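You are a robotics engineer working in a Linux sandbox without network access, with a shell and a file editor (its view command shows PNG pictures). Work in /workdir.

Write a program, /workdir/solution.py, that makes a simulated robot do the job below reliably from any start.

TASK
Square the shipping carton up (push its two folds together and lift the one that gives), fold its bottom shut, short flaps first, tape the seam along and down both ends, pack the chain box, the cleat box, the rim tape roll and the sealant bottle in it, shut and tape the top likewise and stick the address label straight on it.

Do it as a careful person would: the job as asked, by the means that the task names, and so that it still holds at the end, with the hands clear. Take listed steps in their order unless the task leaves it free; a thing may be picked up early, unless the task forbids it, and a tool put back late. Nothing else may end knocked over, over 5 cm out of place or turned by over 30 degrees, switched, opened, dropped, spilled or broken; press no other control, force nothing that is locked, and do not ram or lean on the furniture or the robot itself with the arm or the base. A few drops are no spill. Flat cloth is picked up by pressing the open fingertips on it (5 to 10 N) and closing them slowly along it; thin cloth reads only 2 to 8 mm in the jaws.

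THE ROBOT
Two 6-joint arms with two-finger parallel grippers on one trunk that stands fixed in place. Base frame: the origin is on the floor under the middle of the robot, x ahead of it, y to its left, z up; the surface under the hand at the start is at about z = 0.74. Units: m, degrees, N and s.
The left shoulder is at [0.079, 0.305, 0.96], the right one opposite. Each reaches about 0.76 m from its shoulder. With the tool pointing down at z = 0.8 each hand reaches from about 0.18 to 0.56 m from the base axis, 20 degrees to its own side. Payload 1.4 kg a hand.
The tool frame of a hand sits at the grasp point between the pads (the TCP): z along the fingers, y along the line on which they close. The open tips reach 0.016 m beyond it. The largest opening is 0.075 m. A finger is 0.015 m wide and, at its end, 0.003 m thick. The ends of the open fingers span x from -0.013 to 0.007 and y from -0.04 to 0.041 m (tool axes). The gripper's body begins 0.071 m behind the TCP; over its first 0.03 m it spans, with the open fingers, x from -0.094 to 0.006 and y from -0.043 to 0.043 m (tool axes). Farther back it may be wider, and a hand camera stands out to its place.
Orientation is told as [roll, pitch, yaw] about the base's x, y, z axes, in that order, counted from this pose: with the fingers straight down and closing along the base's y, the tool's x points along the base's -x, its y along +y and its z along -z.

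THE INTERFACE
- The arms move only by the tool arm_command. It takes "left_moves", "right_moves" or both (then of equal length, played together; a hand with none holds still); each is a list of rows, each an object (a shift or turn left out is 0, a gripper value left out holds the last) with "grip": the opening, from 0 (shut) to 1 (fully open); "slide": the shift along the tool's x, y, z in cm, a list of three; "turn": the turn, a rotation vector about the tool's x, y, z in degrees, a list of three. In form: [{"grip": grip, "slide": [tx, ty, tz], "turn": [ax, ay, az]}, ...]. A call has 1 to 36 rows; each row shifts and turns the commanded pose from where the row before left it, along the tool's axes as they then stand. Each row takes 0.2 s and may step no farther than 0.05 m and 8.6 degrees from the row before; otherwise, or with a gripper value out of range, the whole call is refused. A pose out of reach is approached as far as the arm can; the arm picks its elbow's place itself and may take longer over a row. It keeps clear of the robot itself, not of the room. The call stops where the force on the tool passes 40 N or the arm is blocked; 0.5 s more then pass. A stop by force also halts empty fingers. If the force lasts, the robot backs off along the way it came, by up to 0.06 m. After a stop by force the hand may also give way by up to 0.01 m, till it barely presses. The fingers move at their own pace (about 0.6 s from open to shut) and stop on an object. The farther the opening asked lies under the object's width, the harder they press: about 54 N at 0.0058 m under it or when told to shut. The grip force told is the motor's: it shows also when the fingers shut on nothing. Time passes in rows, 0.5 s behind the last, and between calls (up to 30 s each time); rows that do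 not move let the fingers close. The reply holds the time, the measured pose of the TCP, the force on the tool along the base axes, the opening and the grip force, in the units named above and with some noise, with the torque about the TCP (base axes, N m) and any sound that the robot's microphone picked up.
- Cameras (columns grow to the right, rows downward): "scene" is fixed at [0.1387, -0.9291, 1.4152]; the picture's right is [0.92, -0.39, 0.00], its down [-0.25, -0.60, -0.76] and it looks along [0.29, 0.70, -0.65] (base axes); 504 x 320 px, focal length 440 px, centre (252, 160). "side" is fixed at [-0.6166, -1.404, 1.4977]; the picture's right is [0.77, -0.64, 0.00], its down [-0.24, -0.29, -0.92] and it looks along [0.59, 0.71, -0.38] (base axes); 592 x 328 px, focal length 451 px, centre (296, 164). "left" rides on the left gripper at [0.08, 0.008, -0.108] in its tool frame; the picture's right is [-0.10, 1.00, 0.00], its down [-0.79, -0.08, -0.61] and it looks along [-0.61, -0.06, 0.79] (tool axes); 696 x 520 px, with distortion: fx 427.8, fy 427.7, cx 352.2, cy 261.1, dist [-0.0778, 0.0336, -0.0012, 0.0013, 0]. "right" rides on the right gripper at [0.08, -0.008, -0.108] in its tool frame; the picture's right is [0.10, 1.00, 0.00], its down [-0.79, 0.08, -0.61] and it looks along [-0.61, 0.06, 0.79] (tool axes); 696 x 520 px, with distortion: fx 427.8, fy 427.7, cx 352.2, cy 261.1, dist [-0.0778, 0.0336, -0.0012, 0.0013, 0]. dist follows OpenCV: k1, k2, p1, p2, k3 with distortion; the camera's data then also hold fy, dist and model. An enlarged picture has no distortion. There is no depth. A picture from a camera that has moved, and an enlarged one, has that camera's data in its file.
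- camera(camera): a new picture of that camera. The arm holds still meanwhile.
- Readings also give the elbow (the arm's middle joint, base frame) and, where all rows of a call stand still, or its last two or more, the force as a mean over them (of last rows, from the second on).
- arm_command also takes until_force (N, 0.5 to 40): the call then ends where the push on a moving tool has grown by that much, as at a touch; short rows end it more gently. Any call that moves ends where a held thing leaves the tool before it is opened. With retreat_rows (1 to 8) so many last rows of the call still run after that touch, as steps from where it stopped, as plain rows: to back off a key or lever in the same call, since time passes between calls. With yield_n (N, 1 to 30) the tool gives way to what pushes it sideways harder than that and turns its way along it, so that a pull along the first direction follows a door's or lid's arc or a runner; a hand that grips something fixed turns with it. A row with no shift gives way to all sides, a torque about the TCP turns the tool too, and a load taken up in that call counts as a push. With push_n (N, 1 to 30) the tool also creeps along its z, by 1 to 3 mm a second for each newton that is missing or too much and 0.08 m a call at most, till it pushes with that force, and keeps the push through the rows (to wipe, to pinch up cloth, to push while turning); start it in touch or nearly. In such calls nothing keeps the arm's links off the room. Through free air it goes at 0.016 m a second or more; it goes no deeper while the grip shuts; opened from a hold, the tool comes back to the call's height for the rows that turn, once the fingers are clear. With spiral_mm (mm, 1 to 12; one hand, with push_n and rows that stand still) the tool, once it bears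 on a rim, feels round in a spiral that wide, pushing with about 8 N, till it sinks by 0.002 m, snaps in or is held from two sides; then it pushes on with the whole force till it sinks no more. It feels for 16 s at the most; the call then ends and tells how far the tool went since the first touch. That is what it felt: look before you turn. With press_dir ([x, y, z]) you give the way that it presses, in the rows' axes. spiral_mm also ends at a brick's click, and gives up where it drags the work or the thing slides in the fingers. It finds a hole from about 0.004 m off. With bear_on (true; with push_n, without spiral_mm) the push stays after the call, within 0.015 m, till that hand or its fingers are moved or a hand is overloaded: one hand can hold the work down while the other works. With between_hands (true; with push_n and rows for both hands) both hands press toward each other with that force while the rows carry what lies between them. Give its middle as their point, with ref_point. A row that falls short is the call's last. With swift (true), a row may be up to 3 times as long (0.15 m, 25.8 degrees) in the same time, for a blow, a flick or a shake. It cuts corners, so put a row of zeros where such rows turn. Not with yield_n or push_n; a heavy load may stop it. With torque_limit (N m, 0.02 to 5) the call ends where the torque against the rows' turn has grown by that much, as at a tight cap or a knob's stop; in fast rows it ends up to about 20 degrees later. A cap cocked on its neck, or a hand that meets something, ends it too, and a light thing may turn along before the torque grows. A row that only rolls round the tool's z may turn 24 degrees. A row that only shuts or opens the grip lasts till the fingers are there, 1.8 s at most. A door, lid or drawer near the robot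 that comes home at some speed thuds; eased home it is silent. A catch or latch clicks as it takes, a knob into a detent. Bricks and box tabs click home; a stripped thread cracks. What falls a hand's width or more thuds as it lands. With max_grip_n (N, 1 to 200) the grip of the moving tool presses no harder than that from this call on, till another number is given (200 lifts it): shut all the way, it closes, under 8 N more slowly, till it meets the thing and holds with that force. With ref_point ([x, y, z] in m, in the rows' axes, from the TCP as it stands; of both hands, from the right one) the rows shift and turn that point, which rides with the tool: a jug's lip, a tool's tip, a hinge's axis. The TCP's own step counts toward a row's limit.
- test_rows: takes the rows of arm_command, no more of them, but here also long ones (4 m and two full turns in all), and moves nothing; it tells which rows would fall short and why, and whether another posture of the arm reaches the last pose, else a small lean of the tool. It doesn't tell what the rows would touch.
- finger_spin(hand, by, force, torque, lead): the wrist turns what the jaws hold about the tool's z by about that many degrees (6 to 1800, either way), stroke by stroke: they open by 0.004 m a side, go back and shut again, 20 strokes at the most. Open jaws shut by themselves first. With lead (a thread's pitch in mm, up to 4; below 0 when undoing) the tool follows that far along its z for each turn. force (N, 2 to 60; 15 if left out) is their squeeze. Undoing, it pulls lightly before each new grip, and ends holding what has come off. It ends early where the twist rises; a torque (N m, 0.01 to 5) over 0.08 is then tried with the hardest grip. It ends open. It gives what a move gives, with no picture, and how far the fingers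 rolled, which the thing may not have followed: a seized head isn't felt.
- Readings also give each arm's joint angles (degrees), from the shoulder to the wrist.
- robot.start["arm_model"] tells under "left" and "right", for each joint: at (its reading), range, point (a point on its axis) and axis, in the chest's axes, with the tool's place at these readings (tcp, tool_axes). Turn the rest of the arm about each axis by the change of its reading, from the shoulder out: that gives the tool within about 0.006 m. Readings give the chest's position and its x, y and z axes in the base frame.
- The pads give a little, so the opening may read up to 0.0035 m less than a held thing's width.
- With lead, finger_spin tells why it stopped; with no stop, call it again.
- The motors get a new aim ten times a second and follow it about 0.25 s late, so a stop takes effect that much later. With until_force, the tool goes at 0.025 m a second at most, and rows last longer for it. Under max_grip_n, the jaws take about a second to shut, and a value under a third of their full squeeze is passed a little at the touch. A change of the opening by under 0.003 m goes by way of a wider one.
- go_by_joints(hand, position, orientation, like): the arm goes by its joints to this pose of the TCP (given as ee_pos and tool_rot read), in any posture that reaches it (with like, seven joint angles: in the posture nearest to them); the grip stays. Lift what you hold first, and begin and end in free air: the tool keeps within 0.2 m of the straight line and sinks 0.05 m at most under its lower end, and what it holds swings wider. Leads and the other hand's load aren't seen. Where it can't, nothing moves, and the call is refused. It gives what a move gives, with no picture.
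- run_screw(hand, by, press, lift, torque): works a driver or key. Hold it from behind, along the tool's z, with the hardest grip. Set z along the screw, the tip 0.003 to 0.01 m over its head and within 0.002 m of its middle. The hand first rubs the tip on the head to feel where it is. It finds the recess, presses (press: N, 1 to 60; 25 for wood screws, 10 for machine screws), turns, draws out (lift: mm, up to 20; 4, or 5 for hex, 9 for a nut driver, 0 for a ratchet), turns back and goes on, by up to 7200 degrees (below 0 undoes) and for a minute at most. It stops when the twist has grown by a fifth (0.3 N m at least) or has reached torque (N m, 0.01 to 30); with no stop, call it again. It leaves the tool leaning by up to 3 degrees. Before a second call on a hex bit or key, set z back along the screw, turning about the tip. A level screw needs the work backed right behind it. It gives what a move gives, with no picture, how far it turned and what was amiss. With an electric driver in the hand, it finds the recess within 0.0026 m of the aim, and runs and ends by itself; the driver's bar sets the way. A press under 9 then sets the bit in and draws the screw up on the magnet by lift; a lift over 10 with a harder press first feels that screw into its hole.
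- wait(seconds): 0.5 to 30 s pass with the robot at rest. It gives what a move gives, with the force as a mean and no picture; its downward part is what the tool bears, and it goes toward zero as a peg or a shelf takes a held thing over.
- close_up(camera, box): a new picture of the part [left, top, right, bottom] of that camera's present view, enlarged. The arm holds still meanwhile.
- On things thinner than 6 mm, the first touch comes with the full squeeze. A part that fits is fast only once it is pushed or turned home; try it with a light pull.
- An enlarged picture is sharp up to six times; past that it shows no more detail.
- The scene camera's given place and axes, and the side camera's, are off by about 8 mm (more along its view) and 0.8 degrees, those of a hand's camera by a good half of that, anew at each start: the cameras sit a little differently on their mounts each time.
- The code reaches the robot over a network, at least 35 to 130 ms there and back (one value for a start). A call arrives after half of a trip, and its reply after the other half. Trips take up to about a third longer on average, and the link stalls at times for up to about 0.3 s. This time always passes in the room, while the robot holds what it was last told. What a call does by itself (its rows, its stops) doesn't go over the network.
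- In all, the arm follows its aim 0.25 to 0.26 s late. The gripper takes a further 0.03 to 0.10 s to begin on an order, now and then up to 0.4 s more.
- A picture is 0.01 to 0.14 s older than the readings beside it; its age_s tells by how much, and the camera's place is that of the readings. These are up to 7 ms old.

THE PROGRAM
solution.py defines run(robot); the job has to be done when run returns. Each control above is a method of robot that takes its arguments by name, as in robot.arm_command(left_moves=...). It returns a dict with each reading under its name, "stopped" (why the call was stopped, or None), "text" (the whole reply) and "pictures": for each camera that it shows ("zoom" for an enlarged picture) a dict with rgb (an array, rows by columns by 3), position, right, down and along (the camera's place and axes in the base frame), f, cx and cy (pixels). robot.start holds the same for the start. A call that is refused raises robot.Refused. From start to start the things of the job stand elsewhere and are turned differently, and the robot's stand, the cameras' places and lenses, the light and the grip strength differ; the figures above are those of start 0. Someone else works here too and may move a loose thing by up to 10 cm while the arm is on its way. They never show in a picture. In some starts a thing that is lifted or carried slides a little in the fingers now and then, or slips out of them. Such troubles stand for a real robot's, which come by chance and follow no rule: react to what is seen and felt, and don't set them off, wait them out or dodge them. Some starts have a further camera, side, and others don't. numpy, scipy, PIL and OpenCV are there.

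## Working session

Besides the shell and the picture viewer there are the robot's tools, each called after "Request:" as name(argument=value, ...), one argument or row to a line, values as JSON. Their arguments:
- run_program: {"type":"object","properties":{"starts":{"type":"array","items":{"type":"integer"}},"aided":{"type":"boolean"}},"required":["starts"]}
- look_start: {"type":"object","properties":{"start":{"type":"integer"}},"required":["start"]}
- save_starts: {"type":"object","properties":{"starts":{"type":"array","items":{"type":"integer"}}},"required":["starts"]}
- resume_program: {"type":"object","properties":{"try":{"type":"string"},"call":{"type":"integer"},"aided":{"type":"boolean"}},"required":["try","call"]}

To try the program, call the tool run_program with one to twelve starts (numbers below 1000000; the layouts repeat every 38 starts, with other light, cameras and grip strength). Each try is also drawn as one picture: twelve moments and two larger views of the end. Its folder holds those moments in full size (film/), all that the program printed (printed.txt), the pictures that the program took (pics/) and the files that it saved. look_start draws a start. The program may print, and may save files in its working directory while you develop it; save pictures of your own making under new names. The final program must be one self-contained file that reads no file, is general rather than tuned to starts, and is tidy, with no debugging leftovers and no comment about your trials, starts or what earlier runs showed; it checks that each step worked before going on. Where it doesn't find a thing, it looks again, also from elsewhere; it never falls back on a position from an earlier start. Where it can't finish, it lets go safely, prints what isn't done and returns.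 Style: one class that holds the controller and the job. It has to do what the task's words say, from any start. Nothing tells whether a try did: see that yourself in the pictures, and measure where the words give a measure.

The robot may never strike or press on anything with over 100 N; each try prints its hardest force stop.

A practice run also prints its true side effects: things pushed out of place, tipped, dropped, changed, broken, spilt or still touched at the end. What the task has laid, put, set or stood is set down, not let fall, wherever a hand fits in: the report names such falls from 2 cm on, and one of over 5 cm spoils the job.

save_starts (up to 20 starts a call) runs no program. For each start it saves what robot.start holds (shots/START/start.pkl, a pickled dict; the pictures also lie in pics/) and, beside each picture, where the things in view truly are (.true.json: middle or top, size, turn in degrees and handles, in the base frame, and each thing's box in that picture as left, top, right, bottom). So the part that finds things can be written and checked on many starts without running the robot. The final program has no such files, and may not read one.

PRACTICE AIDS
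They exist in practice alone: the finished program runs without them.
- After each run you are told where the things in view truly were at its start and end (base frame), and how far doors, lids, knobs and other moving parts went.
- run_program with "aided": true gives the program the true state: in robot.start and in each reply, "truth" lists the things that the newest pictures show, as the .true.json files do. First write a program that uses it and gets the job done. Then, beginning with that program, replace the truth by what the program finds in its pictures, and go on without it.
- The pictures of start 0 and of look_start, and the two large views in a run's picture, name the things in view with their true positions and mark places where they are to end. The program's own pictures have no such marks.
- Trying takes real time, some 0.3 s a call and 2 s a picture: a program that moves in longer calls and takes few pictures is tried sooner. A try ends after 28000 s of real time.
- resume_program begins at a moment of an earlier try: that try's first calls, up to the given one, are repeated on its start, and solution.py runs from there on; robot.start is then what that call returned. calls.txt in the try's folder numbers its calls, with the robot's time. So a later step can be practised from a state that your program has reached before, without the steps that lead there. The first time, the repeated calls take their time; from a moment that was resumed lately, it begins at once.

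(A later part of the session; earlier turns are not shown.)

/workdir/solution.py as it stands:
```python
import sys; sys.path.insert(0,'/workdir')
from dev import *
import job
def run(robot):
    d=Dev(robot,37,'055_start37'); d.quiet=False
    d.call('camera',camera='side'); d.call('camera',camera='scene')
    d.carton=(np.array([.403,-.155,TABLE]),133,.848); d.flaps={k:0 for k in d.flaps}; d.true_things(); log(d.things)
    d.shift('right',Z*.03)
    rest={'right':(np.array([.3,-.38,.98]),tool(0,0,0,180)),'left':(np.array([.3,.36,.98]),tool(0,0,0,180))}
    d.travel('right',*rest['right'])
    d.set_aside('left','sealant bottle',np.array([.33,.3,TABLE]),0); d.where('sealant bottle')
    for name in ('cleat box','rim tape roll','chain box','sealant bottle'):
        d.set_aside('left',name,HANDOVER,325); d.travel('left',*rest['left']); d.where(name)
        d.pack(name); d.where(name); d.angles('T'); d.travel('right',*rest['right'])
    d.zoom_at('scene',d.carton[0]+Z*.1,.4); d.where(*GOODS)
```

```bash
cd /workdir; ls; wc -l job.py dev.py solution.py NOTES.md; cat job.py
```

```text
NOTES.md
__pycache__
dev.py
geo.py
job.py
kin.py
l.sh
last.sh
lib.py
lib2.py
mont.py
pics
runs
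s.sh
shots
show.sh
solution.py
start0
study1.py
study2.py
study3.py
study4.py
tmp
vis.py
  572 job.py
   97 dev.py
   15 solution.py
   49 NOTES.md
  733 total
"""Erects a shipping carton, tapes its bottom, packs it, tapes its top and labels it."""
import itertools

import numpy as np
from scipy.spatial.transform import Rotation

X, Y, Z = np.eye(3)
HANDS = ('left', 'right')
SIDE = {'left': 1, 'right': -1}
NONE = np.zeros(3)

# Arm: link lengths, joint ranges and joint stiffness (N m per radian).
UPPER, FORE, WRIST, PALM, ASIDE, CRANK = 0.264, 0.2521, 0.074, 0.1663, 0.044, 13.77
LOW = np.array([-148., -88, 2, -88, 2, -118])
HIGH = np.array([173., 118, 175, 88, 178, 118])
STIFFNESS = np.array([80., 80, 80, 10, 10, 10])
TRAIL = 13.5
DOWN = np.diag([-1., 1, -1])
TIP = np.array([-0.003, 0, 0.016])

# Carton: half length and half width between the walls' middles, wall height, flap length.
LONG, SHORT, WALL, FLAP, BOARD = 0.105, 0.0765, 0.106, 0.075, 0.003
TABLE = 0.74
SPOT, SEAM = np.array([0.41, -0.15, TABLE]), 135

# How the hands lean (see tool, told from the seam) while they fold the flaps, by the flaps' angle.
SHORT_LEANS = {'left': {0: (-40, 0, 0), 100: (-48, 0, 0), 150: (-24, -2, 0)},
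               'right': {0: (12, 33, 136), 100: (22, 18, 136), 135: (26, 16, 148), 150: (20, 15, 152)}}
LONG_LEANS = {'left': {0: (-46, -26, -26), 90: (-42, -22, -26)}, 'right': {0: (5, 48, 130), 90: (5, 47, 145)}}
PIVOT_LEANS = {'left': (-50, 0, -45), 'right': (24, 42, 0)}

# Standing up: share of the way and of the turn, lift, tilt of the carton, pitch of the hand.
STANDING_UP = ((0, 0, 0, 0, 30), (0.05, 0, 0, 15, 33), (0.25, 0.1, 0.01, 30, 42), (0.6, 0.5, 0.015, 42, 53),
               (1, 1, 0.012, 52, 63), (1, 1, 0, 62, 68), (1, 1, 0, 78, 74), (1, 1, 0, 90, 80))
# Laying down: the fingertips' place across the seam, their height, their squeeze and their distance from the walls.
LAYING_DOWN = ((-0.04, 0.118, 0), (-0.04, 0.118, 6), (-0.03, 0.17, 6), (-0.015, 0.2, 6), (0.015, 0.195, 6), (0.03, 0.116, 6),
               (0.03, 0.118, 0), (0.03, 0.13, 0, 0.03))

# Goods: half sizes, the width that the jaws take, and weight.
GOODS = {'rim tape roll': (np.array([0.028, 0.028, 0.0135]), 0.056, 0.3), 'cleat box': (np.array([0.035, 0.0225, 0.013]), 0.045, 0.5),
         'chain box': (np.array([0.0525, 0.025, 0.014]), 0.05, 1.5), 'sealant bottle': (np.array([0.018, 0.018, 0.037]), 0.024, 0.6)}
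# How they go in: the fingertips' place along and across the seam, the hand's lean and turn, and the grip's offset from the middle.
PACKING = {'rim tape roll': (0.064, 0.03, 25, -22, 0.002), 'cleat box': (0.047, -0.027, 23, 16, -0.008),
           'chain box': (-0.043, 0.009, 21, 176, 0.003), 'sealant bottle': (-0.011, -0.05, 0, 90, 0.004)}
HANDOVER = np.array([0.33, 0.06, TABLE])

# Tape gun, in its own axes (x from the handle to the roller, z up as it lies): where it is held, its roller and its bulk.
GUN_GRASP, ROLLER, ROLLER_RADIUS = np.array([-0.07, -0.017, 0]), np.array([0.1415, -0.051, 0]), 0.012
GUN_HOLD = Rotation.from_euler('xy', [180, -25], degrees=True).as_matrix()
GUN_BALLS = np.array([[-0.14, -0.017, 0, 0.02], [-0.11, -0.017, 0, 0.02], [-0.04, -0.017, 0, 0.02], [0.036, 0.009, 0, 0.058],
                      [0.1, -0.025, 0, 0.03], [0.1415, -0.051, -0.016, 0.015], [0.1415, -0.051, 0.016, 0.015]])


def unit(v):
    return np.asarray(v, float) / np.linalg.norm(v)


def sin(degrees):
    return np.sin(np.radians(degrees))


def cos(degrees):
    return np.cos(np.radians(degrees))


def heading(azimuth):
    return np.array([cos(azimuth), sin(azimuth), 0.])


def azimuth(v):
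    return np.degrees(np.arctan2(v[1], v[0]))


def wrap(angle, period=360):
    return (angle + period / 2) % period - period / 2


def cross(a, b):
    return np.array([a[1] * b[2] - a[2] * b[1], a[2] * b[0] - a[0] * b[2], a[0] * b[1] - a[1] * b[0]])


def turn(axis, degrees):
    return Rotation.from_rotvec(unit(axis) * np.radians(degrees)).as_matrix()


def turn_between(a, b):
    """Rotation vector, in degrees and in the axes of a, that takes frame a to frame b."""
    return Rotation.from_matrix(a.T @ b).as_rotvec(degrees=True)


def frame(z, x):
    z = unit(z)
    x = unit(x - z * np.dot(x, z))
    return np.column_stack([x, cross(z, x), z])


def tool(bearing, along, across, camera):
    """Tool axes: the fingers lean along a bearing and to the right of it; the camera's side is turned from it."""
    lean = heading(bearing) * along + heading(bearing - 90) * across
    return Rotation.from_rotvec(cross(lean, Z), degrees=True).as_matrix() @ frame(-Z, heading(bearing + camera))


def blend(table, key):
    """The row of a table {key: values} at this key, interpolated."""
    return [np.interp(key, list(table), column) for column in zip(*table.values())]


def forward(hand, q):
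    """Joint points, joint axes, TCP and tool axes for six joint angles."""
    side = SIDE[hand]
    out = heading(-side * q[0])
    across = np.array([-out[1], out[0], 0])
    upper, fore, wrist = (out * sin(a) + Z * cos(a) for a in (q[1], q[1] + q[2] - CRANK, q[1] + q[2] + q[3]))
    base = np.array([0.06, 0.3 * side, 0.96])
    shoulder = base + 0.02 * out
    elbow = shoulder + UPPER * upper
    pitch = elbow + FORE * fore
    yaw = pitch + WRIST * wrist
    axis = cross(across, wrist)
    z = wrist * sin(q[4]) - side * across * cos(q[4])
    x = axis * cos(q[5]) - side * cross(z, axis) * sin(q[5])
    return (np.array([base, shoulder, elbow, pitch, yaw, yaw]),
            np.array([-side * Z, across, across, across, -side * axis, -side * z]),
            yaw + PALM * z + ASIDE * x, np.column_stack([x, cross(z, x), z]))


def inverse(hand, tcp, axes):
    """Joint angles for a pose of the TCP, and how many degrees they keep from their limits."""
    side = SIDE[hand]
    x, z = axes[:, 0], axes[:, 2]
    yaw = tcp - ASIDE * x - PALM * z - [0.06, 0.3 * side, 0.96]
    out = unit([yaw[0], yaw[1], 0])
    across = np.array([-out[1], out[0], 0])
    wrist = unit(z - across * (z @ across))
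    pitch = yaw - WRIST * wrist
    ahead, up = pitch @ out - 0.02, pitch[2]
    span = np.hypot(ahead, up)
    bend = np.arccos(np.clip((span ** 2 - UPPER ** 2 - FORE ** 2) / (2 * UPPER * FORE), -1, 1))
    lean = np.degrees(np.arctan2(ahead, up) - np.arctan2(FORE * np.sin(bend), UPPER + FORE * np.cos(bend)))
    elbow = np.degrees(bend) + CRANK
    axis = cross(across, wrist)
    q = np.array([-side * azimuth(out), lean, elbow, wrap(azimuth([wrist[2], wrist @ out]) - lean - elbow),
                  90 + side * np.degrees(np.arcsin(z @ across)), -side * azimuth([axis @ x, cross(axis, x) @ z])])
    stretch = np.degrees(bend) - 15 - 1000 * max(span - UPPER - FORE, 0)
    return q, min((q - LOW).min(), (HIGH - q).min(), stretch)


def hand_balls(opening):
    """Balls (x, y, z, radius in tool axes) that fill the gripper; the first 24 are the fingers."""
    balls = []
    for s in (1, -1):
        y = s * opening / 2
        balls += [np.linspace([0.001, y + s * 0.005, -0.004, 0.004], [-0.006, y + s * 0.012, -0.065, 0.012], 5),
                  np.linspace([-0.03, y + s * 0.005, 0, 0.004], [-0.088, y + s * 0.012, -0.055, 0.012], 6),
                  [[-0.04, y + s * 0.012, -0.05, 0.012]]]
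    balls += [np.linspace([-0.012, y, -0.075, 0.016], [-0.083, y, -0.075, 0.016], 4) for y in (-0.03, 0, 0.03)]
    balls += [np.linspace([-0.046, 0, -0.11, 0.031], [-0.046, 0, -0.18, 0.031], 3), [[-0.085, 0, -0.098, 0.016]],
              np.linspace([0, 0, -0.124, 0.007], [0.06, 0, -0.124, 0.007], 4), [[0.085, 0, -0.121, 0.02]]]
    return np.vstack(balls)


def arm_balls(hand, q, held):
    """The balls of the hand (held, in tool axes), the wrist and the forearm in the base frame."""
    points, joint_axes, tcp, axes = forward(hand, q)
    motor = points[4] + np.outer([0.04, 0.068], SIDE[hand] * joint_axes[4])
    return np.vstack([np.c_[tcp + held[:, :3] @ axes.T, held[:, 3]], np.c_[motor, [0.035] * 2],
                      np.c_[np.linspace(points[3], points[2], 6), [0.045] * 6]])


def box_gaps(balls, boxes):
    """How far each ball is from the nearest of the boxes (centres, axes, half sizes)."""
    centres, axes, halves = boxes
    out = np.abs((balls[None, :, :3] - centres[:, None]) @ axes) - halves[:, None]
    return (np.linalg.norm(np.maximum(out, 0), axis=2) + np.minimum(out.max(2), 0)).min(0) - balls[:, 3]


def ball_gap(a, b):
    return (np.linalg.norm(a[:, None, :3] - b[None, :, :3], axis=2) - a[:, 3:] - b[:, 3]).min()


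Trouble = RuntimeError


class Packer:
    """The controller of both arms and the steps of the job."""

    def __init__(self, robot):
        self.robot = robot
        self.reading = robot.start
        self.errors = {hand: np.zeros(15) for hand in HANDS}
        self.point = {hand: TIP for hand in HANDS}
        self.load = {hand: (0, NONE) for hand in HANDS}
        self.cargo = {hand: np.zeros((0, 4)) for hand in HANDS}
        self.things = {}
        self.carton = None
        self.flaps = {}
        self.random = np.random.default_rng(0)
        self.sent = {hand: self.read_pose(hand) for hand in HANDS}
        self.goal = {hand: (*self.pose(hand), NONE) for hand in HANDS}

    # ---- arms ----

    def call(self, control, **arguments):
        reply = getattr(self.robot, control)(**arguments)
        if 'left_ee_pos' in reply:
            self.reading = reply
        return reply

    def read_pose(self, hand):
        turned = Rotation.from_euler('xyz', self.reading[hand + '_tool_rot'], degrees=True)
        return np.array(self.reading[hand + '_ee_pos']), turned.as_matrix() @ DOWN

    def opening(self, hand):
        return self.reading[hand + '_grip_width']

    def joints(self, hand):
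        return inverse(hand, *self.read_pose(hand))[0] + self.errors[hand][:6]

    def place(self, hand, q):
        """Working point and tool axes at these joint angles."""
        _, _, tcp, axes = forward(hand, q)
        return tcp + self.errors[hand][12:] / 1000 + axes @ self.point[hand], axes

    def pose(self, hand):
        return self.place(hand, self.joints(hand))

    def solve(self, hand, point, axes):
        return inverse(hand, point - axes @ self.point[hand] - self.errors[hand][12:] / 1000, axes)

    def margin(self, hand, poses):
        return min(self.solve(hand, *pose[:2])[1] for pose in poses)

    def work_with(self, hand, point):
        """Makes another point, given in tool axes, the one that poses refer to."""
        at, axes, force = self.goal[hand]
        self.goal[hand] = (at + axes @ (point - self.point[hand]), axes, force)
        self.point[hand] = point

    def levers(self, hand, q):
        """Joint torques per newton at the working point, and those that bear the load."""
        points, joint_axes, tcp, axes = forward(hand, q)
        weight, centre = self.load[hand]
        return (np.cross(joint_axes, tcp + axes @ self.point[hand] - points),
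                np.cross(joint_axes, tcp + axes @ centre - points)[:, 2] * weight)

    def aim(self, hand, point, axes, force):
        """The pose to command so that the soft joints hold the hand here, pressing with force."""
        q, _ = self.solve(hand, point, axes)
        levers, bearing = self.levers(hand, q)
        q = q - self.errors[hand][:6] + np.clip(np.degrees((levers @ force + bearing) / STIFFNESS), -TRAIL, TRAIL)
        return forward(hand, np.clip(q, LOW + 1, HIGH - 1))[2:]

    def felt(self, hand):
        """The force with which the hand presses, from how far its joints trail the command."""
        q = self.joints(hand)
        levers, bearing = self.levers(hand, q)
        trail = inverse(hand, *self.sent[hand])[0] + self.errors[hand][:6] - q
        trust = 1 / np.array([0.4, 0.6, 0.6, 0.12, 0.08, 0.05])
        return np.linalg.lstsq(levers * trust[:, None], (np.radians(trail) * STIFFNESS - bearing) * trust, rcond=None)[0]

    @staticmethod
    def between(starts, ends, step, swing):
        """Cuts the ways of the hands from one pose and force to the next into equally many pieces."""
        turns = {hand: turn_between(starts[hand][1], ends[hand][1]) for hand in ends}
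        count = max(max(np.linalg.norm(ends[hand][0] - starts[hand][0]) / step, np.linalg.norm(turns[hand]) / swing,
                        np.linalg.norm(ends[hand][2] - starts[hand][2]) / 3) for hand in ends)
        count = max(int(np.ceil(count - 1e-6)), 1)
        return [{hand: (starts[hand][0] * (1 - a) + ends[hand][0] * a,
                        starts[hand][1] @ Rotation.from_rotvec(turns[hand] * a, degrees=True).as_matrix(),
                        starts[hand][2] * (1 - a) + ends[hand][2] * a) for hand in ends}
                for a in np.arange(1, count + 1) / count]

    def move(self, ways, step=0.03, swing=7, grip=None, **options):
        """Plays lists of (point, axes, force) for one or both hands; tells whether nothing stopped it."""
        rows = {hand: [] for hand in ways}
        for stage in zip(*ways.values()):
            ends = {hand: (np.asarray(s[0], float), s[1], np.asarray(s[2], float) if len(s) > 2 else NONE)
                    for hand, s in zip(ways, stage)}
            for piece in self.between(self.goal, ends, step, swing):
                self.goal.update(piece)
                aims = {hand: (*self.aim(hand, *piece[hand]), NONE) for hand in ways}
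                for row in self.between({hand: (*self.sent[hand], NONE) for hand in ways}, aims, 0.049, 8.5):
                    for hand, (tcp, axes, _) in row.items():
                        before, before_axes = self.sent[hand]
                        rows[hand].append({'slide': (before_axes.T @ (tcp - before) * 100).tolist(),
                                           'turn': turn_between(before_axes, axes).tolist()})
                        self.sent[hand] = tcp, axes
        for hand, opening in (grip or {}).items():
            rows[hand][0]['grip'] = opening
        for first in range(0, max(map(len, rows.values())), 36):
            moves = {hand + '_moves': rows[hand][first:first + 36] for hand in ways}
            if self.call('arm_command', **moves, **options)['stopped']:
                self.recover(ways)
                return False
        return True

    def recover(self, hands):
        """After a stop, works out from the motors' effort where the hands are now commanded to be."""
        self.call('wait', seconds=1)
        for hand in hands:
            q = inverse(hand, *self.read_pose(hand))[0]
            points, joint_axes, tcp, _ = forward(hand, q)
            effort = (np.cross(joint_axes, tcp - points) @ self.reading[hand + '_wrist_force']
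                      + joint_axes @ self.reading[hand + '_ft_torque'])
            self.sent[hand] = forward(hand, q - np.degrees(effort / STIFFNESS))[2:]
            self.goal[hand] = (*self.pose(hand), self.felt(hand))

    def go(self, hand, point, axes=None, force=NONE, **options):
        return self.move({hand: [(point, self.goal[hand][1] if axes is None else axes, force)]}, **options)

    def shift(self, hand, by, **options):
        point, axes, force = self.goal[hand]
        return self.go(hand, point + by, axes, force, **options)

    def lag(self, hand, way):
        """How far the hand lags behind its goal along this way, and the force that would make up for it."""
        lag = (self.goal[hand][0] - self.pose(hand)[0]) @ way
        return lag, lag / np.sum((self.levers(hand, self.joints(hand))[0] @ way) ** 2 / STIFFNESS)

    def settle(self, hand, within=0.002):
        """Makes up for sag and friction till the hand is where it is meant to be."""
        for _ in range(3):
            point, axes, force = self.goal[hand]
            miss = point - self.pose(hand)[0]
            if not within < np.linalg.norm(miss) < 0.03:
                break
            levers = self.levers(hand, self.joints(hand))[0]
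            self.go(hand, point, axes, force + np.linalg.solve(levers.T @ (levers / STIFFNESS[:, None]), miss))

    def grip(self, hand, opening, **options):
        self.call('arm_command', **{hand + '_moves': [{'grip': opening}]}, **options)

    def obstacles(self, but=None):
        boxes = [(np.array([0.6, 0, TABLE - 0.05]), np.eye(3), np.array([0.45, 1.5, 0.05])),
                 *(box for name, box in self.things.items() if name != but)]
        if self.carton:
            centre, seam, top = self.carton
            for long in (False, True):
                for hand in HANDS:
                    hinge, out = self.hinge(hand, long)
                    width, angle = LONG if long else SHORT, self.flaps[hand, long]
                    along = Z * cos(angle) - out * sin(angle)
                    boxes.append((hinge - Z * (top - TABLE) / 2, frame(Z, out), np.array([BOARD, width, (top - TABLE) / 2])))
                    boxes.append((hinge + along * FLAP / 2, frame(along, out + Z), np.array([BOARD, width, FLAP / 2])))
        return [np.array(part) for part in zip(*boxes)]

    def body(self, hand, opening=None):
        return np.vstack([hand_balls(self.opening(hand) if opening is None else opening), self.cargo[hand]])

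    def balls(self, hand, q, body):
        return arm_balls(hand, q, body) + np.r_[self.errors[hand][12:] / 1000, 0]

    def route(self, hand, end, opening):
        """Joint angles along a way from the hand's goal to the joint angles end that keeps clear of everything."""
        def room(q):
            balls = self.balls(hand, q, body)
            return min(box_gaps(balls, boxes).min(), ball_gap(balls, other)), balls[0, :3]

        def clear(way, wanted):
            for q in way[self.random.permutation(len(way))]:
                gap, at = room(q)
                if gap < min(wanted, *(g - 0.002 + 0.25 * np.linalg.norm(at - p) for g, p in ends)):
                    return False
            return True

        def through(knots):
            return np.vstack([np.linspace(a, b, 2 + int(np.abs((b - a) * reach).max() / 1.5))[1:] for a, b in zip(knots, knots[1:])])

        partner = HANDS[hand == 'left']
        body, boxes, reach = self.body(hand, opening), self.obstacles(), np.array([1, 1, 0.8, 0.5, 0.4, 0.2])
        other = self.balls(partner, self.solve(partner, *self.goal[partner][:2])[0], self.body(partner))
        start = self.solve(hand, *self.goal[hand][:2])[0]
        ends = [room(start), room(end)]
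        for wanted in (0.03, 0.015, 0.005):
            best, shortest = None, np.inf
            for attempt in range(1500):
                stops = [[], [0.5], [0.1, 0.9], [0.05, 0.5, 0.95]][attempt and 1 + attempt % 3]
                spread = min(0.03 * attempt + 2, 25) / reach
                knots = [start, *(np.clip(start + (end - start) * a + self.random.normal(0, spread * min(a, 1 - a) ** 0.5),
                                          LOW + [8, 8, 30, 8, 12, 8], HIGH - [8, 8, 8, 8, 12, 8]) for a in stops), end]
                length = np.linalg.norm(np.diff(knots, axis=0) * reach, axis=1).sum()
                if length < shortest and clear(through(knots), wanted):
                    best, shortest, found = through(knots), length, attempt
                if best is not None and (found == 0 or attempt > found + 150):
                    break
            if best is not None:
                return best
        raise Trouble(f'the {hand} arm finds no clear way')

    def travel(self, hand, point, axes, grip=None):
        """Goes through free air to this pose."""
        end, margin = self.solve(hand, np.asarray(point, float), axes)
        if margin < -3:
            raise Trouble(f'the {hand} arm cannot reach far enough')
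        way = self.route(hand, end, None if grip is None else max(grip * 0.075, self.opening(hand)))
        return self.move({hand: [self.place(hand, q) for q in way[::-2][::-1]]}, step=0.045, swing=8,
                         grip=None if grip is None else {hand: grip})

    # ---- the carton ----

    def stand_up(self, hinge, bearing, length):
        """Pinches the upper flap of the lying carton (its hinge, and the way from there to the far end) and stands it on the spot."""
        def way(side, first):
            poses = []
            for a, b, lift, tilt, pitch in STANDING_UP:
                along = heading(bearing + (SEAM - 90 - bearing) * b)
                axes = frame(along * cos(max(pitch, first)) - Z * sin(max(pitch, first)), cross(along, Z) * side)
                at = (start + (end - start) * a + along * (width * sin(tilt) - length * cos(tilt))
                      + Z * (lift + length * sin(tilt) + width * cos(tilt)))
                poses.append((at - (axes[:, 2] if tilt else along) * 0.048, axes))
            return [(poses[0][0] - poses[0][1][:, 2] * 0.06, poses[0][1]), *poses]

        width = 2 * SHORT
        start, end = hinge + heading(bearing) * length - Z * width, SPOT - heading(SEAM - 90) * SHORT
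        self.work_with('right', NONE)
        poses = max((way(side, first) for first in (30, 35, 40) for side in (1, -1)), key=lambda w: min(self.margin('right', w), 12))
        self.travel('right', *poses[0], grip=0.8)
        self.go('right', *poses[1], step=0.012)
        self.grip('right', 0)
        self.move({'right': poses[2:]}, step=0.015, swing=4)
        self.grip('right', 0.45)
        self.shift('right', -self.goal['right'][1][:, 2] * 0.055)
        self.work_with('right', TIP)

    def lay_down(self):
        """Takes the carton between two fingertips, off its middle, so that it swings onto its side as it is lifted."""
        def pivot(hand, across, height, force, away=0.):
            out = heading(seam) * SIDE[hand]
            return (centre + heading(seam - 90) * across + Z * height + out * (LONG + 0.004 + away),
                    tool(seam, *PIVOT_LEANS[hand]), -out * force)

        centre, seam, _ = self.carton
        for hand in HANDS:
            self.travel(hand, *pivot(hand, -0.04, 0.118, 0, 0.025)[:2], grip=0)
        self.move({hand: [pivot(hand, *stage) for stage in LAYING_DOWN] for hand in HANDS}, step=0.007)

    def hinge(self, hand, long):
        """Middle of the hinge of this hand's long or short flap, and the way outwards there."""
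        centre, seam, top = self.carton
        out = heading(seam - 90 * long) * SIDE[hand]
        return np.r_[centre[:2], top - 0.004 * (not long)] + out * (SHORT if long else LONG), out

    def on_flap(self, hand, long, angle, force=0., away=0.004, radius=0.057):
        """Pose and force of a fingertip on the outside of this hand's long or short flap."""
        seam = self.carton[1]
        hinge, out = self.hinge(hand, long)
        along, normal = Z * cos(angle) - out * sin(angle), out * cos(angle) + Z * sin(angle)
        aside = heading(seam - 90) * 0.005 * (not long)
        return (hinge + aside + along * radius + normal * away,
                tool(seam, *blend((LONG_LEANS if long else SHORT_LEANS)[hand], angle)), -normal * force)

    def fold(self, long, hands, last):
        """Folds flaps step by step, pushing as hard as they need. A hand without a flap backs the wall across from it."""
        extra = dict.fromkeys(hands, 0)
        for angle in (0, 10, 20, 29, *np.linspace(40, last, last // 14)):
            usual = (6.5 if long else 4.7) * min(angle / 22, 1)
            for _ in range(6):
                ways = {hand: [self.on_flap(hand, long, angle, usual + extra[hand])] for hand in hands}
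                for backer in set(HANDS) - set(hands):
                    out = self.hinge(backer, long)[1]
                    ways[backer] = [self.on_flap(backer, long, 0, ways[hands[0]][0][2] @ out, radius=-0.012)]
                self.move(ways, step=0.008)
                self.angles('BW')
                lags = []
                for hand in hands:
                    lag, missing = self.lag(hand, self.on_flap(hand, long, angle, 1)[2])
                    extra[hand] = np.clip(extra[hand] + missing, -min(usual, 2), 7 * (angle > 0))
                    lags.append(lag)
                if max(lags) < 0.005 or angle == 0:
                    break
            else:
                raise Trouble('a flap does not give')
        self.call('wait', seconds=9)
        rest = 0.6 * last
        self.move({hand: [*(self.on_flap(hand, long, rest + (last - rest) * a, usual * a) for a in (0.75, 0.5, 0.25, 0)),
                          self.on_flap(hand, long, rest - 8, away=0.014)] for hand in hands}, step=0.012)
        self.flaps.update({(hand, long): rest for hand in hands})
        for backer in set(HANDS) - set(hands):
            self.go(backer, *self.on_flap(backer, long, 0, away=0.03, radius=0)[:2])

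    # ---- the goods ----

    @staticmethod
    def hold(name, foot, yaw, lean, offset=0., sideways=0):
        """Pose of the fingertips that hold one of the goods by its top."""
        depth = 0.015 - 0.01 * max(sin(lean), 0) + 0.02 * abs(sin(sideways)) / 2
        return foot + Z * (2 * GOODS[name][0][2] - depth) + heading(yaw) * offset, tool(yaw, lean, sideways, 0)

    def fit(self, hand, name, pose):
        """How well the open hand fits here: in millimetres of room or degrees of reach, whichever is less."""
        q, margin = self.solve(hand, *pose)
        margin = min(margin, self.solve(hand, pose[0] + Z * 0.05, pose[1])[1]) - 5
        if margin < 0:
            return margin - 20
        return min(margin, box_gaps(self.balls(hand, q, hand_balls(self.span(name))), self.obstacles(name)).min() * 1000)

    @staticmethod
    def span(name):
        return min(GOODS[name][1] + 0.018, 0.075)

    def yaws(self, name):
        """The ways that the hand may be turned to take one of the goods."""
        _, axes, half = self.things[name]
        return range(0, 360, 15) if half[0] == half[1] else azimuth(axes[:, 0]) + np.array([0, 180])

    def foot(self, name):
        return np.r_[self.things[name][0][:2], TABLE]

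    def carry(self, hand, name, take, put, over, fall):
        """Takes one of the goods at one pose and sets it down at another, coming in from over it."""
        half, width, weight = GOODS[name]
        self.travel(hand, take[0] + Z * 0.05, take[1], grip=self.span(name) / 0.075)
        self.go(hand, take[0] + Z * 0.02, step=0.012)
        self.settle(hand)
        self.shift(hand, -Z * 0.02, step=0.008)
        self.grip(hand, 0, max_grip_n=25)
        centre, axes, _ = self.things.pop(name)
        middle = TIP + (centre - take[0]) @ take[1]
        self.load[hand] = weight, middle
        self.cargo[hand] = np.array([[*middle + (axes * half) @ side @ take[1], min(half)]
                                     for side in np.vstack([np.eye(3), -np.eye(3)]) * (1 - min(half) / half)])
        self.go(hand, take[0] + Z * 0.06, step=0.015)
        self.travel(hand, put[0] + Z * over, put[1])
        self.settle(hand)
        self.shift(hand, -Z * (over - fall - 0.015), step=0.012)
        self.settle(hand)
        self.shift(hand, -Z * 0.015, step=0.006)
        self.load[hand], self.cargo[hand] = (0, NONE), np.zeros((0, 4))
        self.move({hand: [self.goal[hand]]}, grip={hand: (self.opening(hand) + 0.009) / 0.075})
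        self.go(hand, put[0] + Z * over, step=0.012)

    def pack(self, name):
        along, across, lean, camera, offset = PACKING[name]
        centre, seam, _ = self.carton
        tip = centre + heading(seam) * along + heading(seam - 90) * across + Z * 0.008
        put = self.hold(name, tip - heading(seam + camera) * offset, seam + camera, lean, offset)
        take = max((self.hold(name, self.foot(name), yaw, lean, offset) for yaw in self.yaws(name)),
                   key=lambda pose: self.fit('right', name, pose))
        self.carry('right', name, take, put, 0.19, 0.011)

    def set_aside(self, hand, name, foot, yaw):
        def worth(way):
            grasp, lean, sideways, end = way
            return (min(self.fit(hand, name, self.hold(name, self.foot(name), grasp, lean, 0, sideways)),
                        self.fit(hand, name, self.hold(name, foot, end, lean)), 8) - abs(sideways) / 8 - abs(lean) / 30)

        half = GOODS[name][0]
        ends = range(0, 360, 45) if half[0] == half[1] else (yaw, yaw + 180)
        grasp, lean, sideways, end = max(itertools.product(self.yaws(name), (-30, -15, 0, 15), (0, -15, 15, -30, 30), ends), key=worth)
        self.carry(hand, name, self.hold(name, self.foot(name), grasp, lean, 0, sideways), self.hold(name, foot, end, lean), 0.06, 0.001)
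        self.things[name] = foot + Z * half[2], turn(Z, yaw), half

    # ---- the tape gun ----

    def take_gun(self, centre, yaw):
        lying = turn(Z, yaw)
        at, axes = centre + lying @ GUN_GRASP, turn(Z, yaw + 16) @ GUN_HOLD
        self.work_with('right', NONE)
        self.travel('right', at - axes[:, 2] * 0.08, axes, grip=1)
        self.go('right', at, step=0.01)
        self.grip('right', 0)
        self.load['right'] = 4.5, (X * 0.02 - GUN_GRASP) @ GUN_HOLD
        self.cargo['right'] = np.c_[(GUN_BALLS[:, :3] - GUN_GRASP) @ GUN_HOLD, GUN_BALLS[:, 3]]
        self.work_with('right', (ROLLER - GUN_GRASP) @ GUN_HOLD)
        self.shift('right', Z * 0.12, step=0.015)

    def gun_at(self, along, up, tilt, force=NONE):
        """Pose of the roller over the seam, from the middle of the carton's top; the handle leads by tilt."""
        centre, seam, top = self.carton
        way = heading(seam)
        x, y = -Z * cos(tilt) - way * sin(tilt), Z * sin(tilt) - way * cos(tilt)
        return np.r_[centre[:2], top + up] + way * along, np.column_stack([x, y, cross(x, y)]) @ GUN_HOLD, force
```

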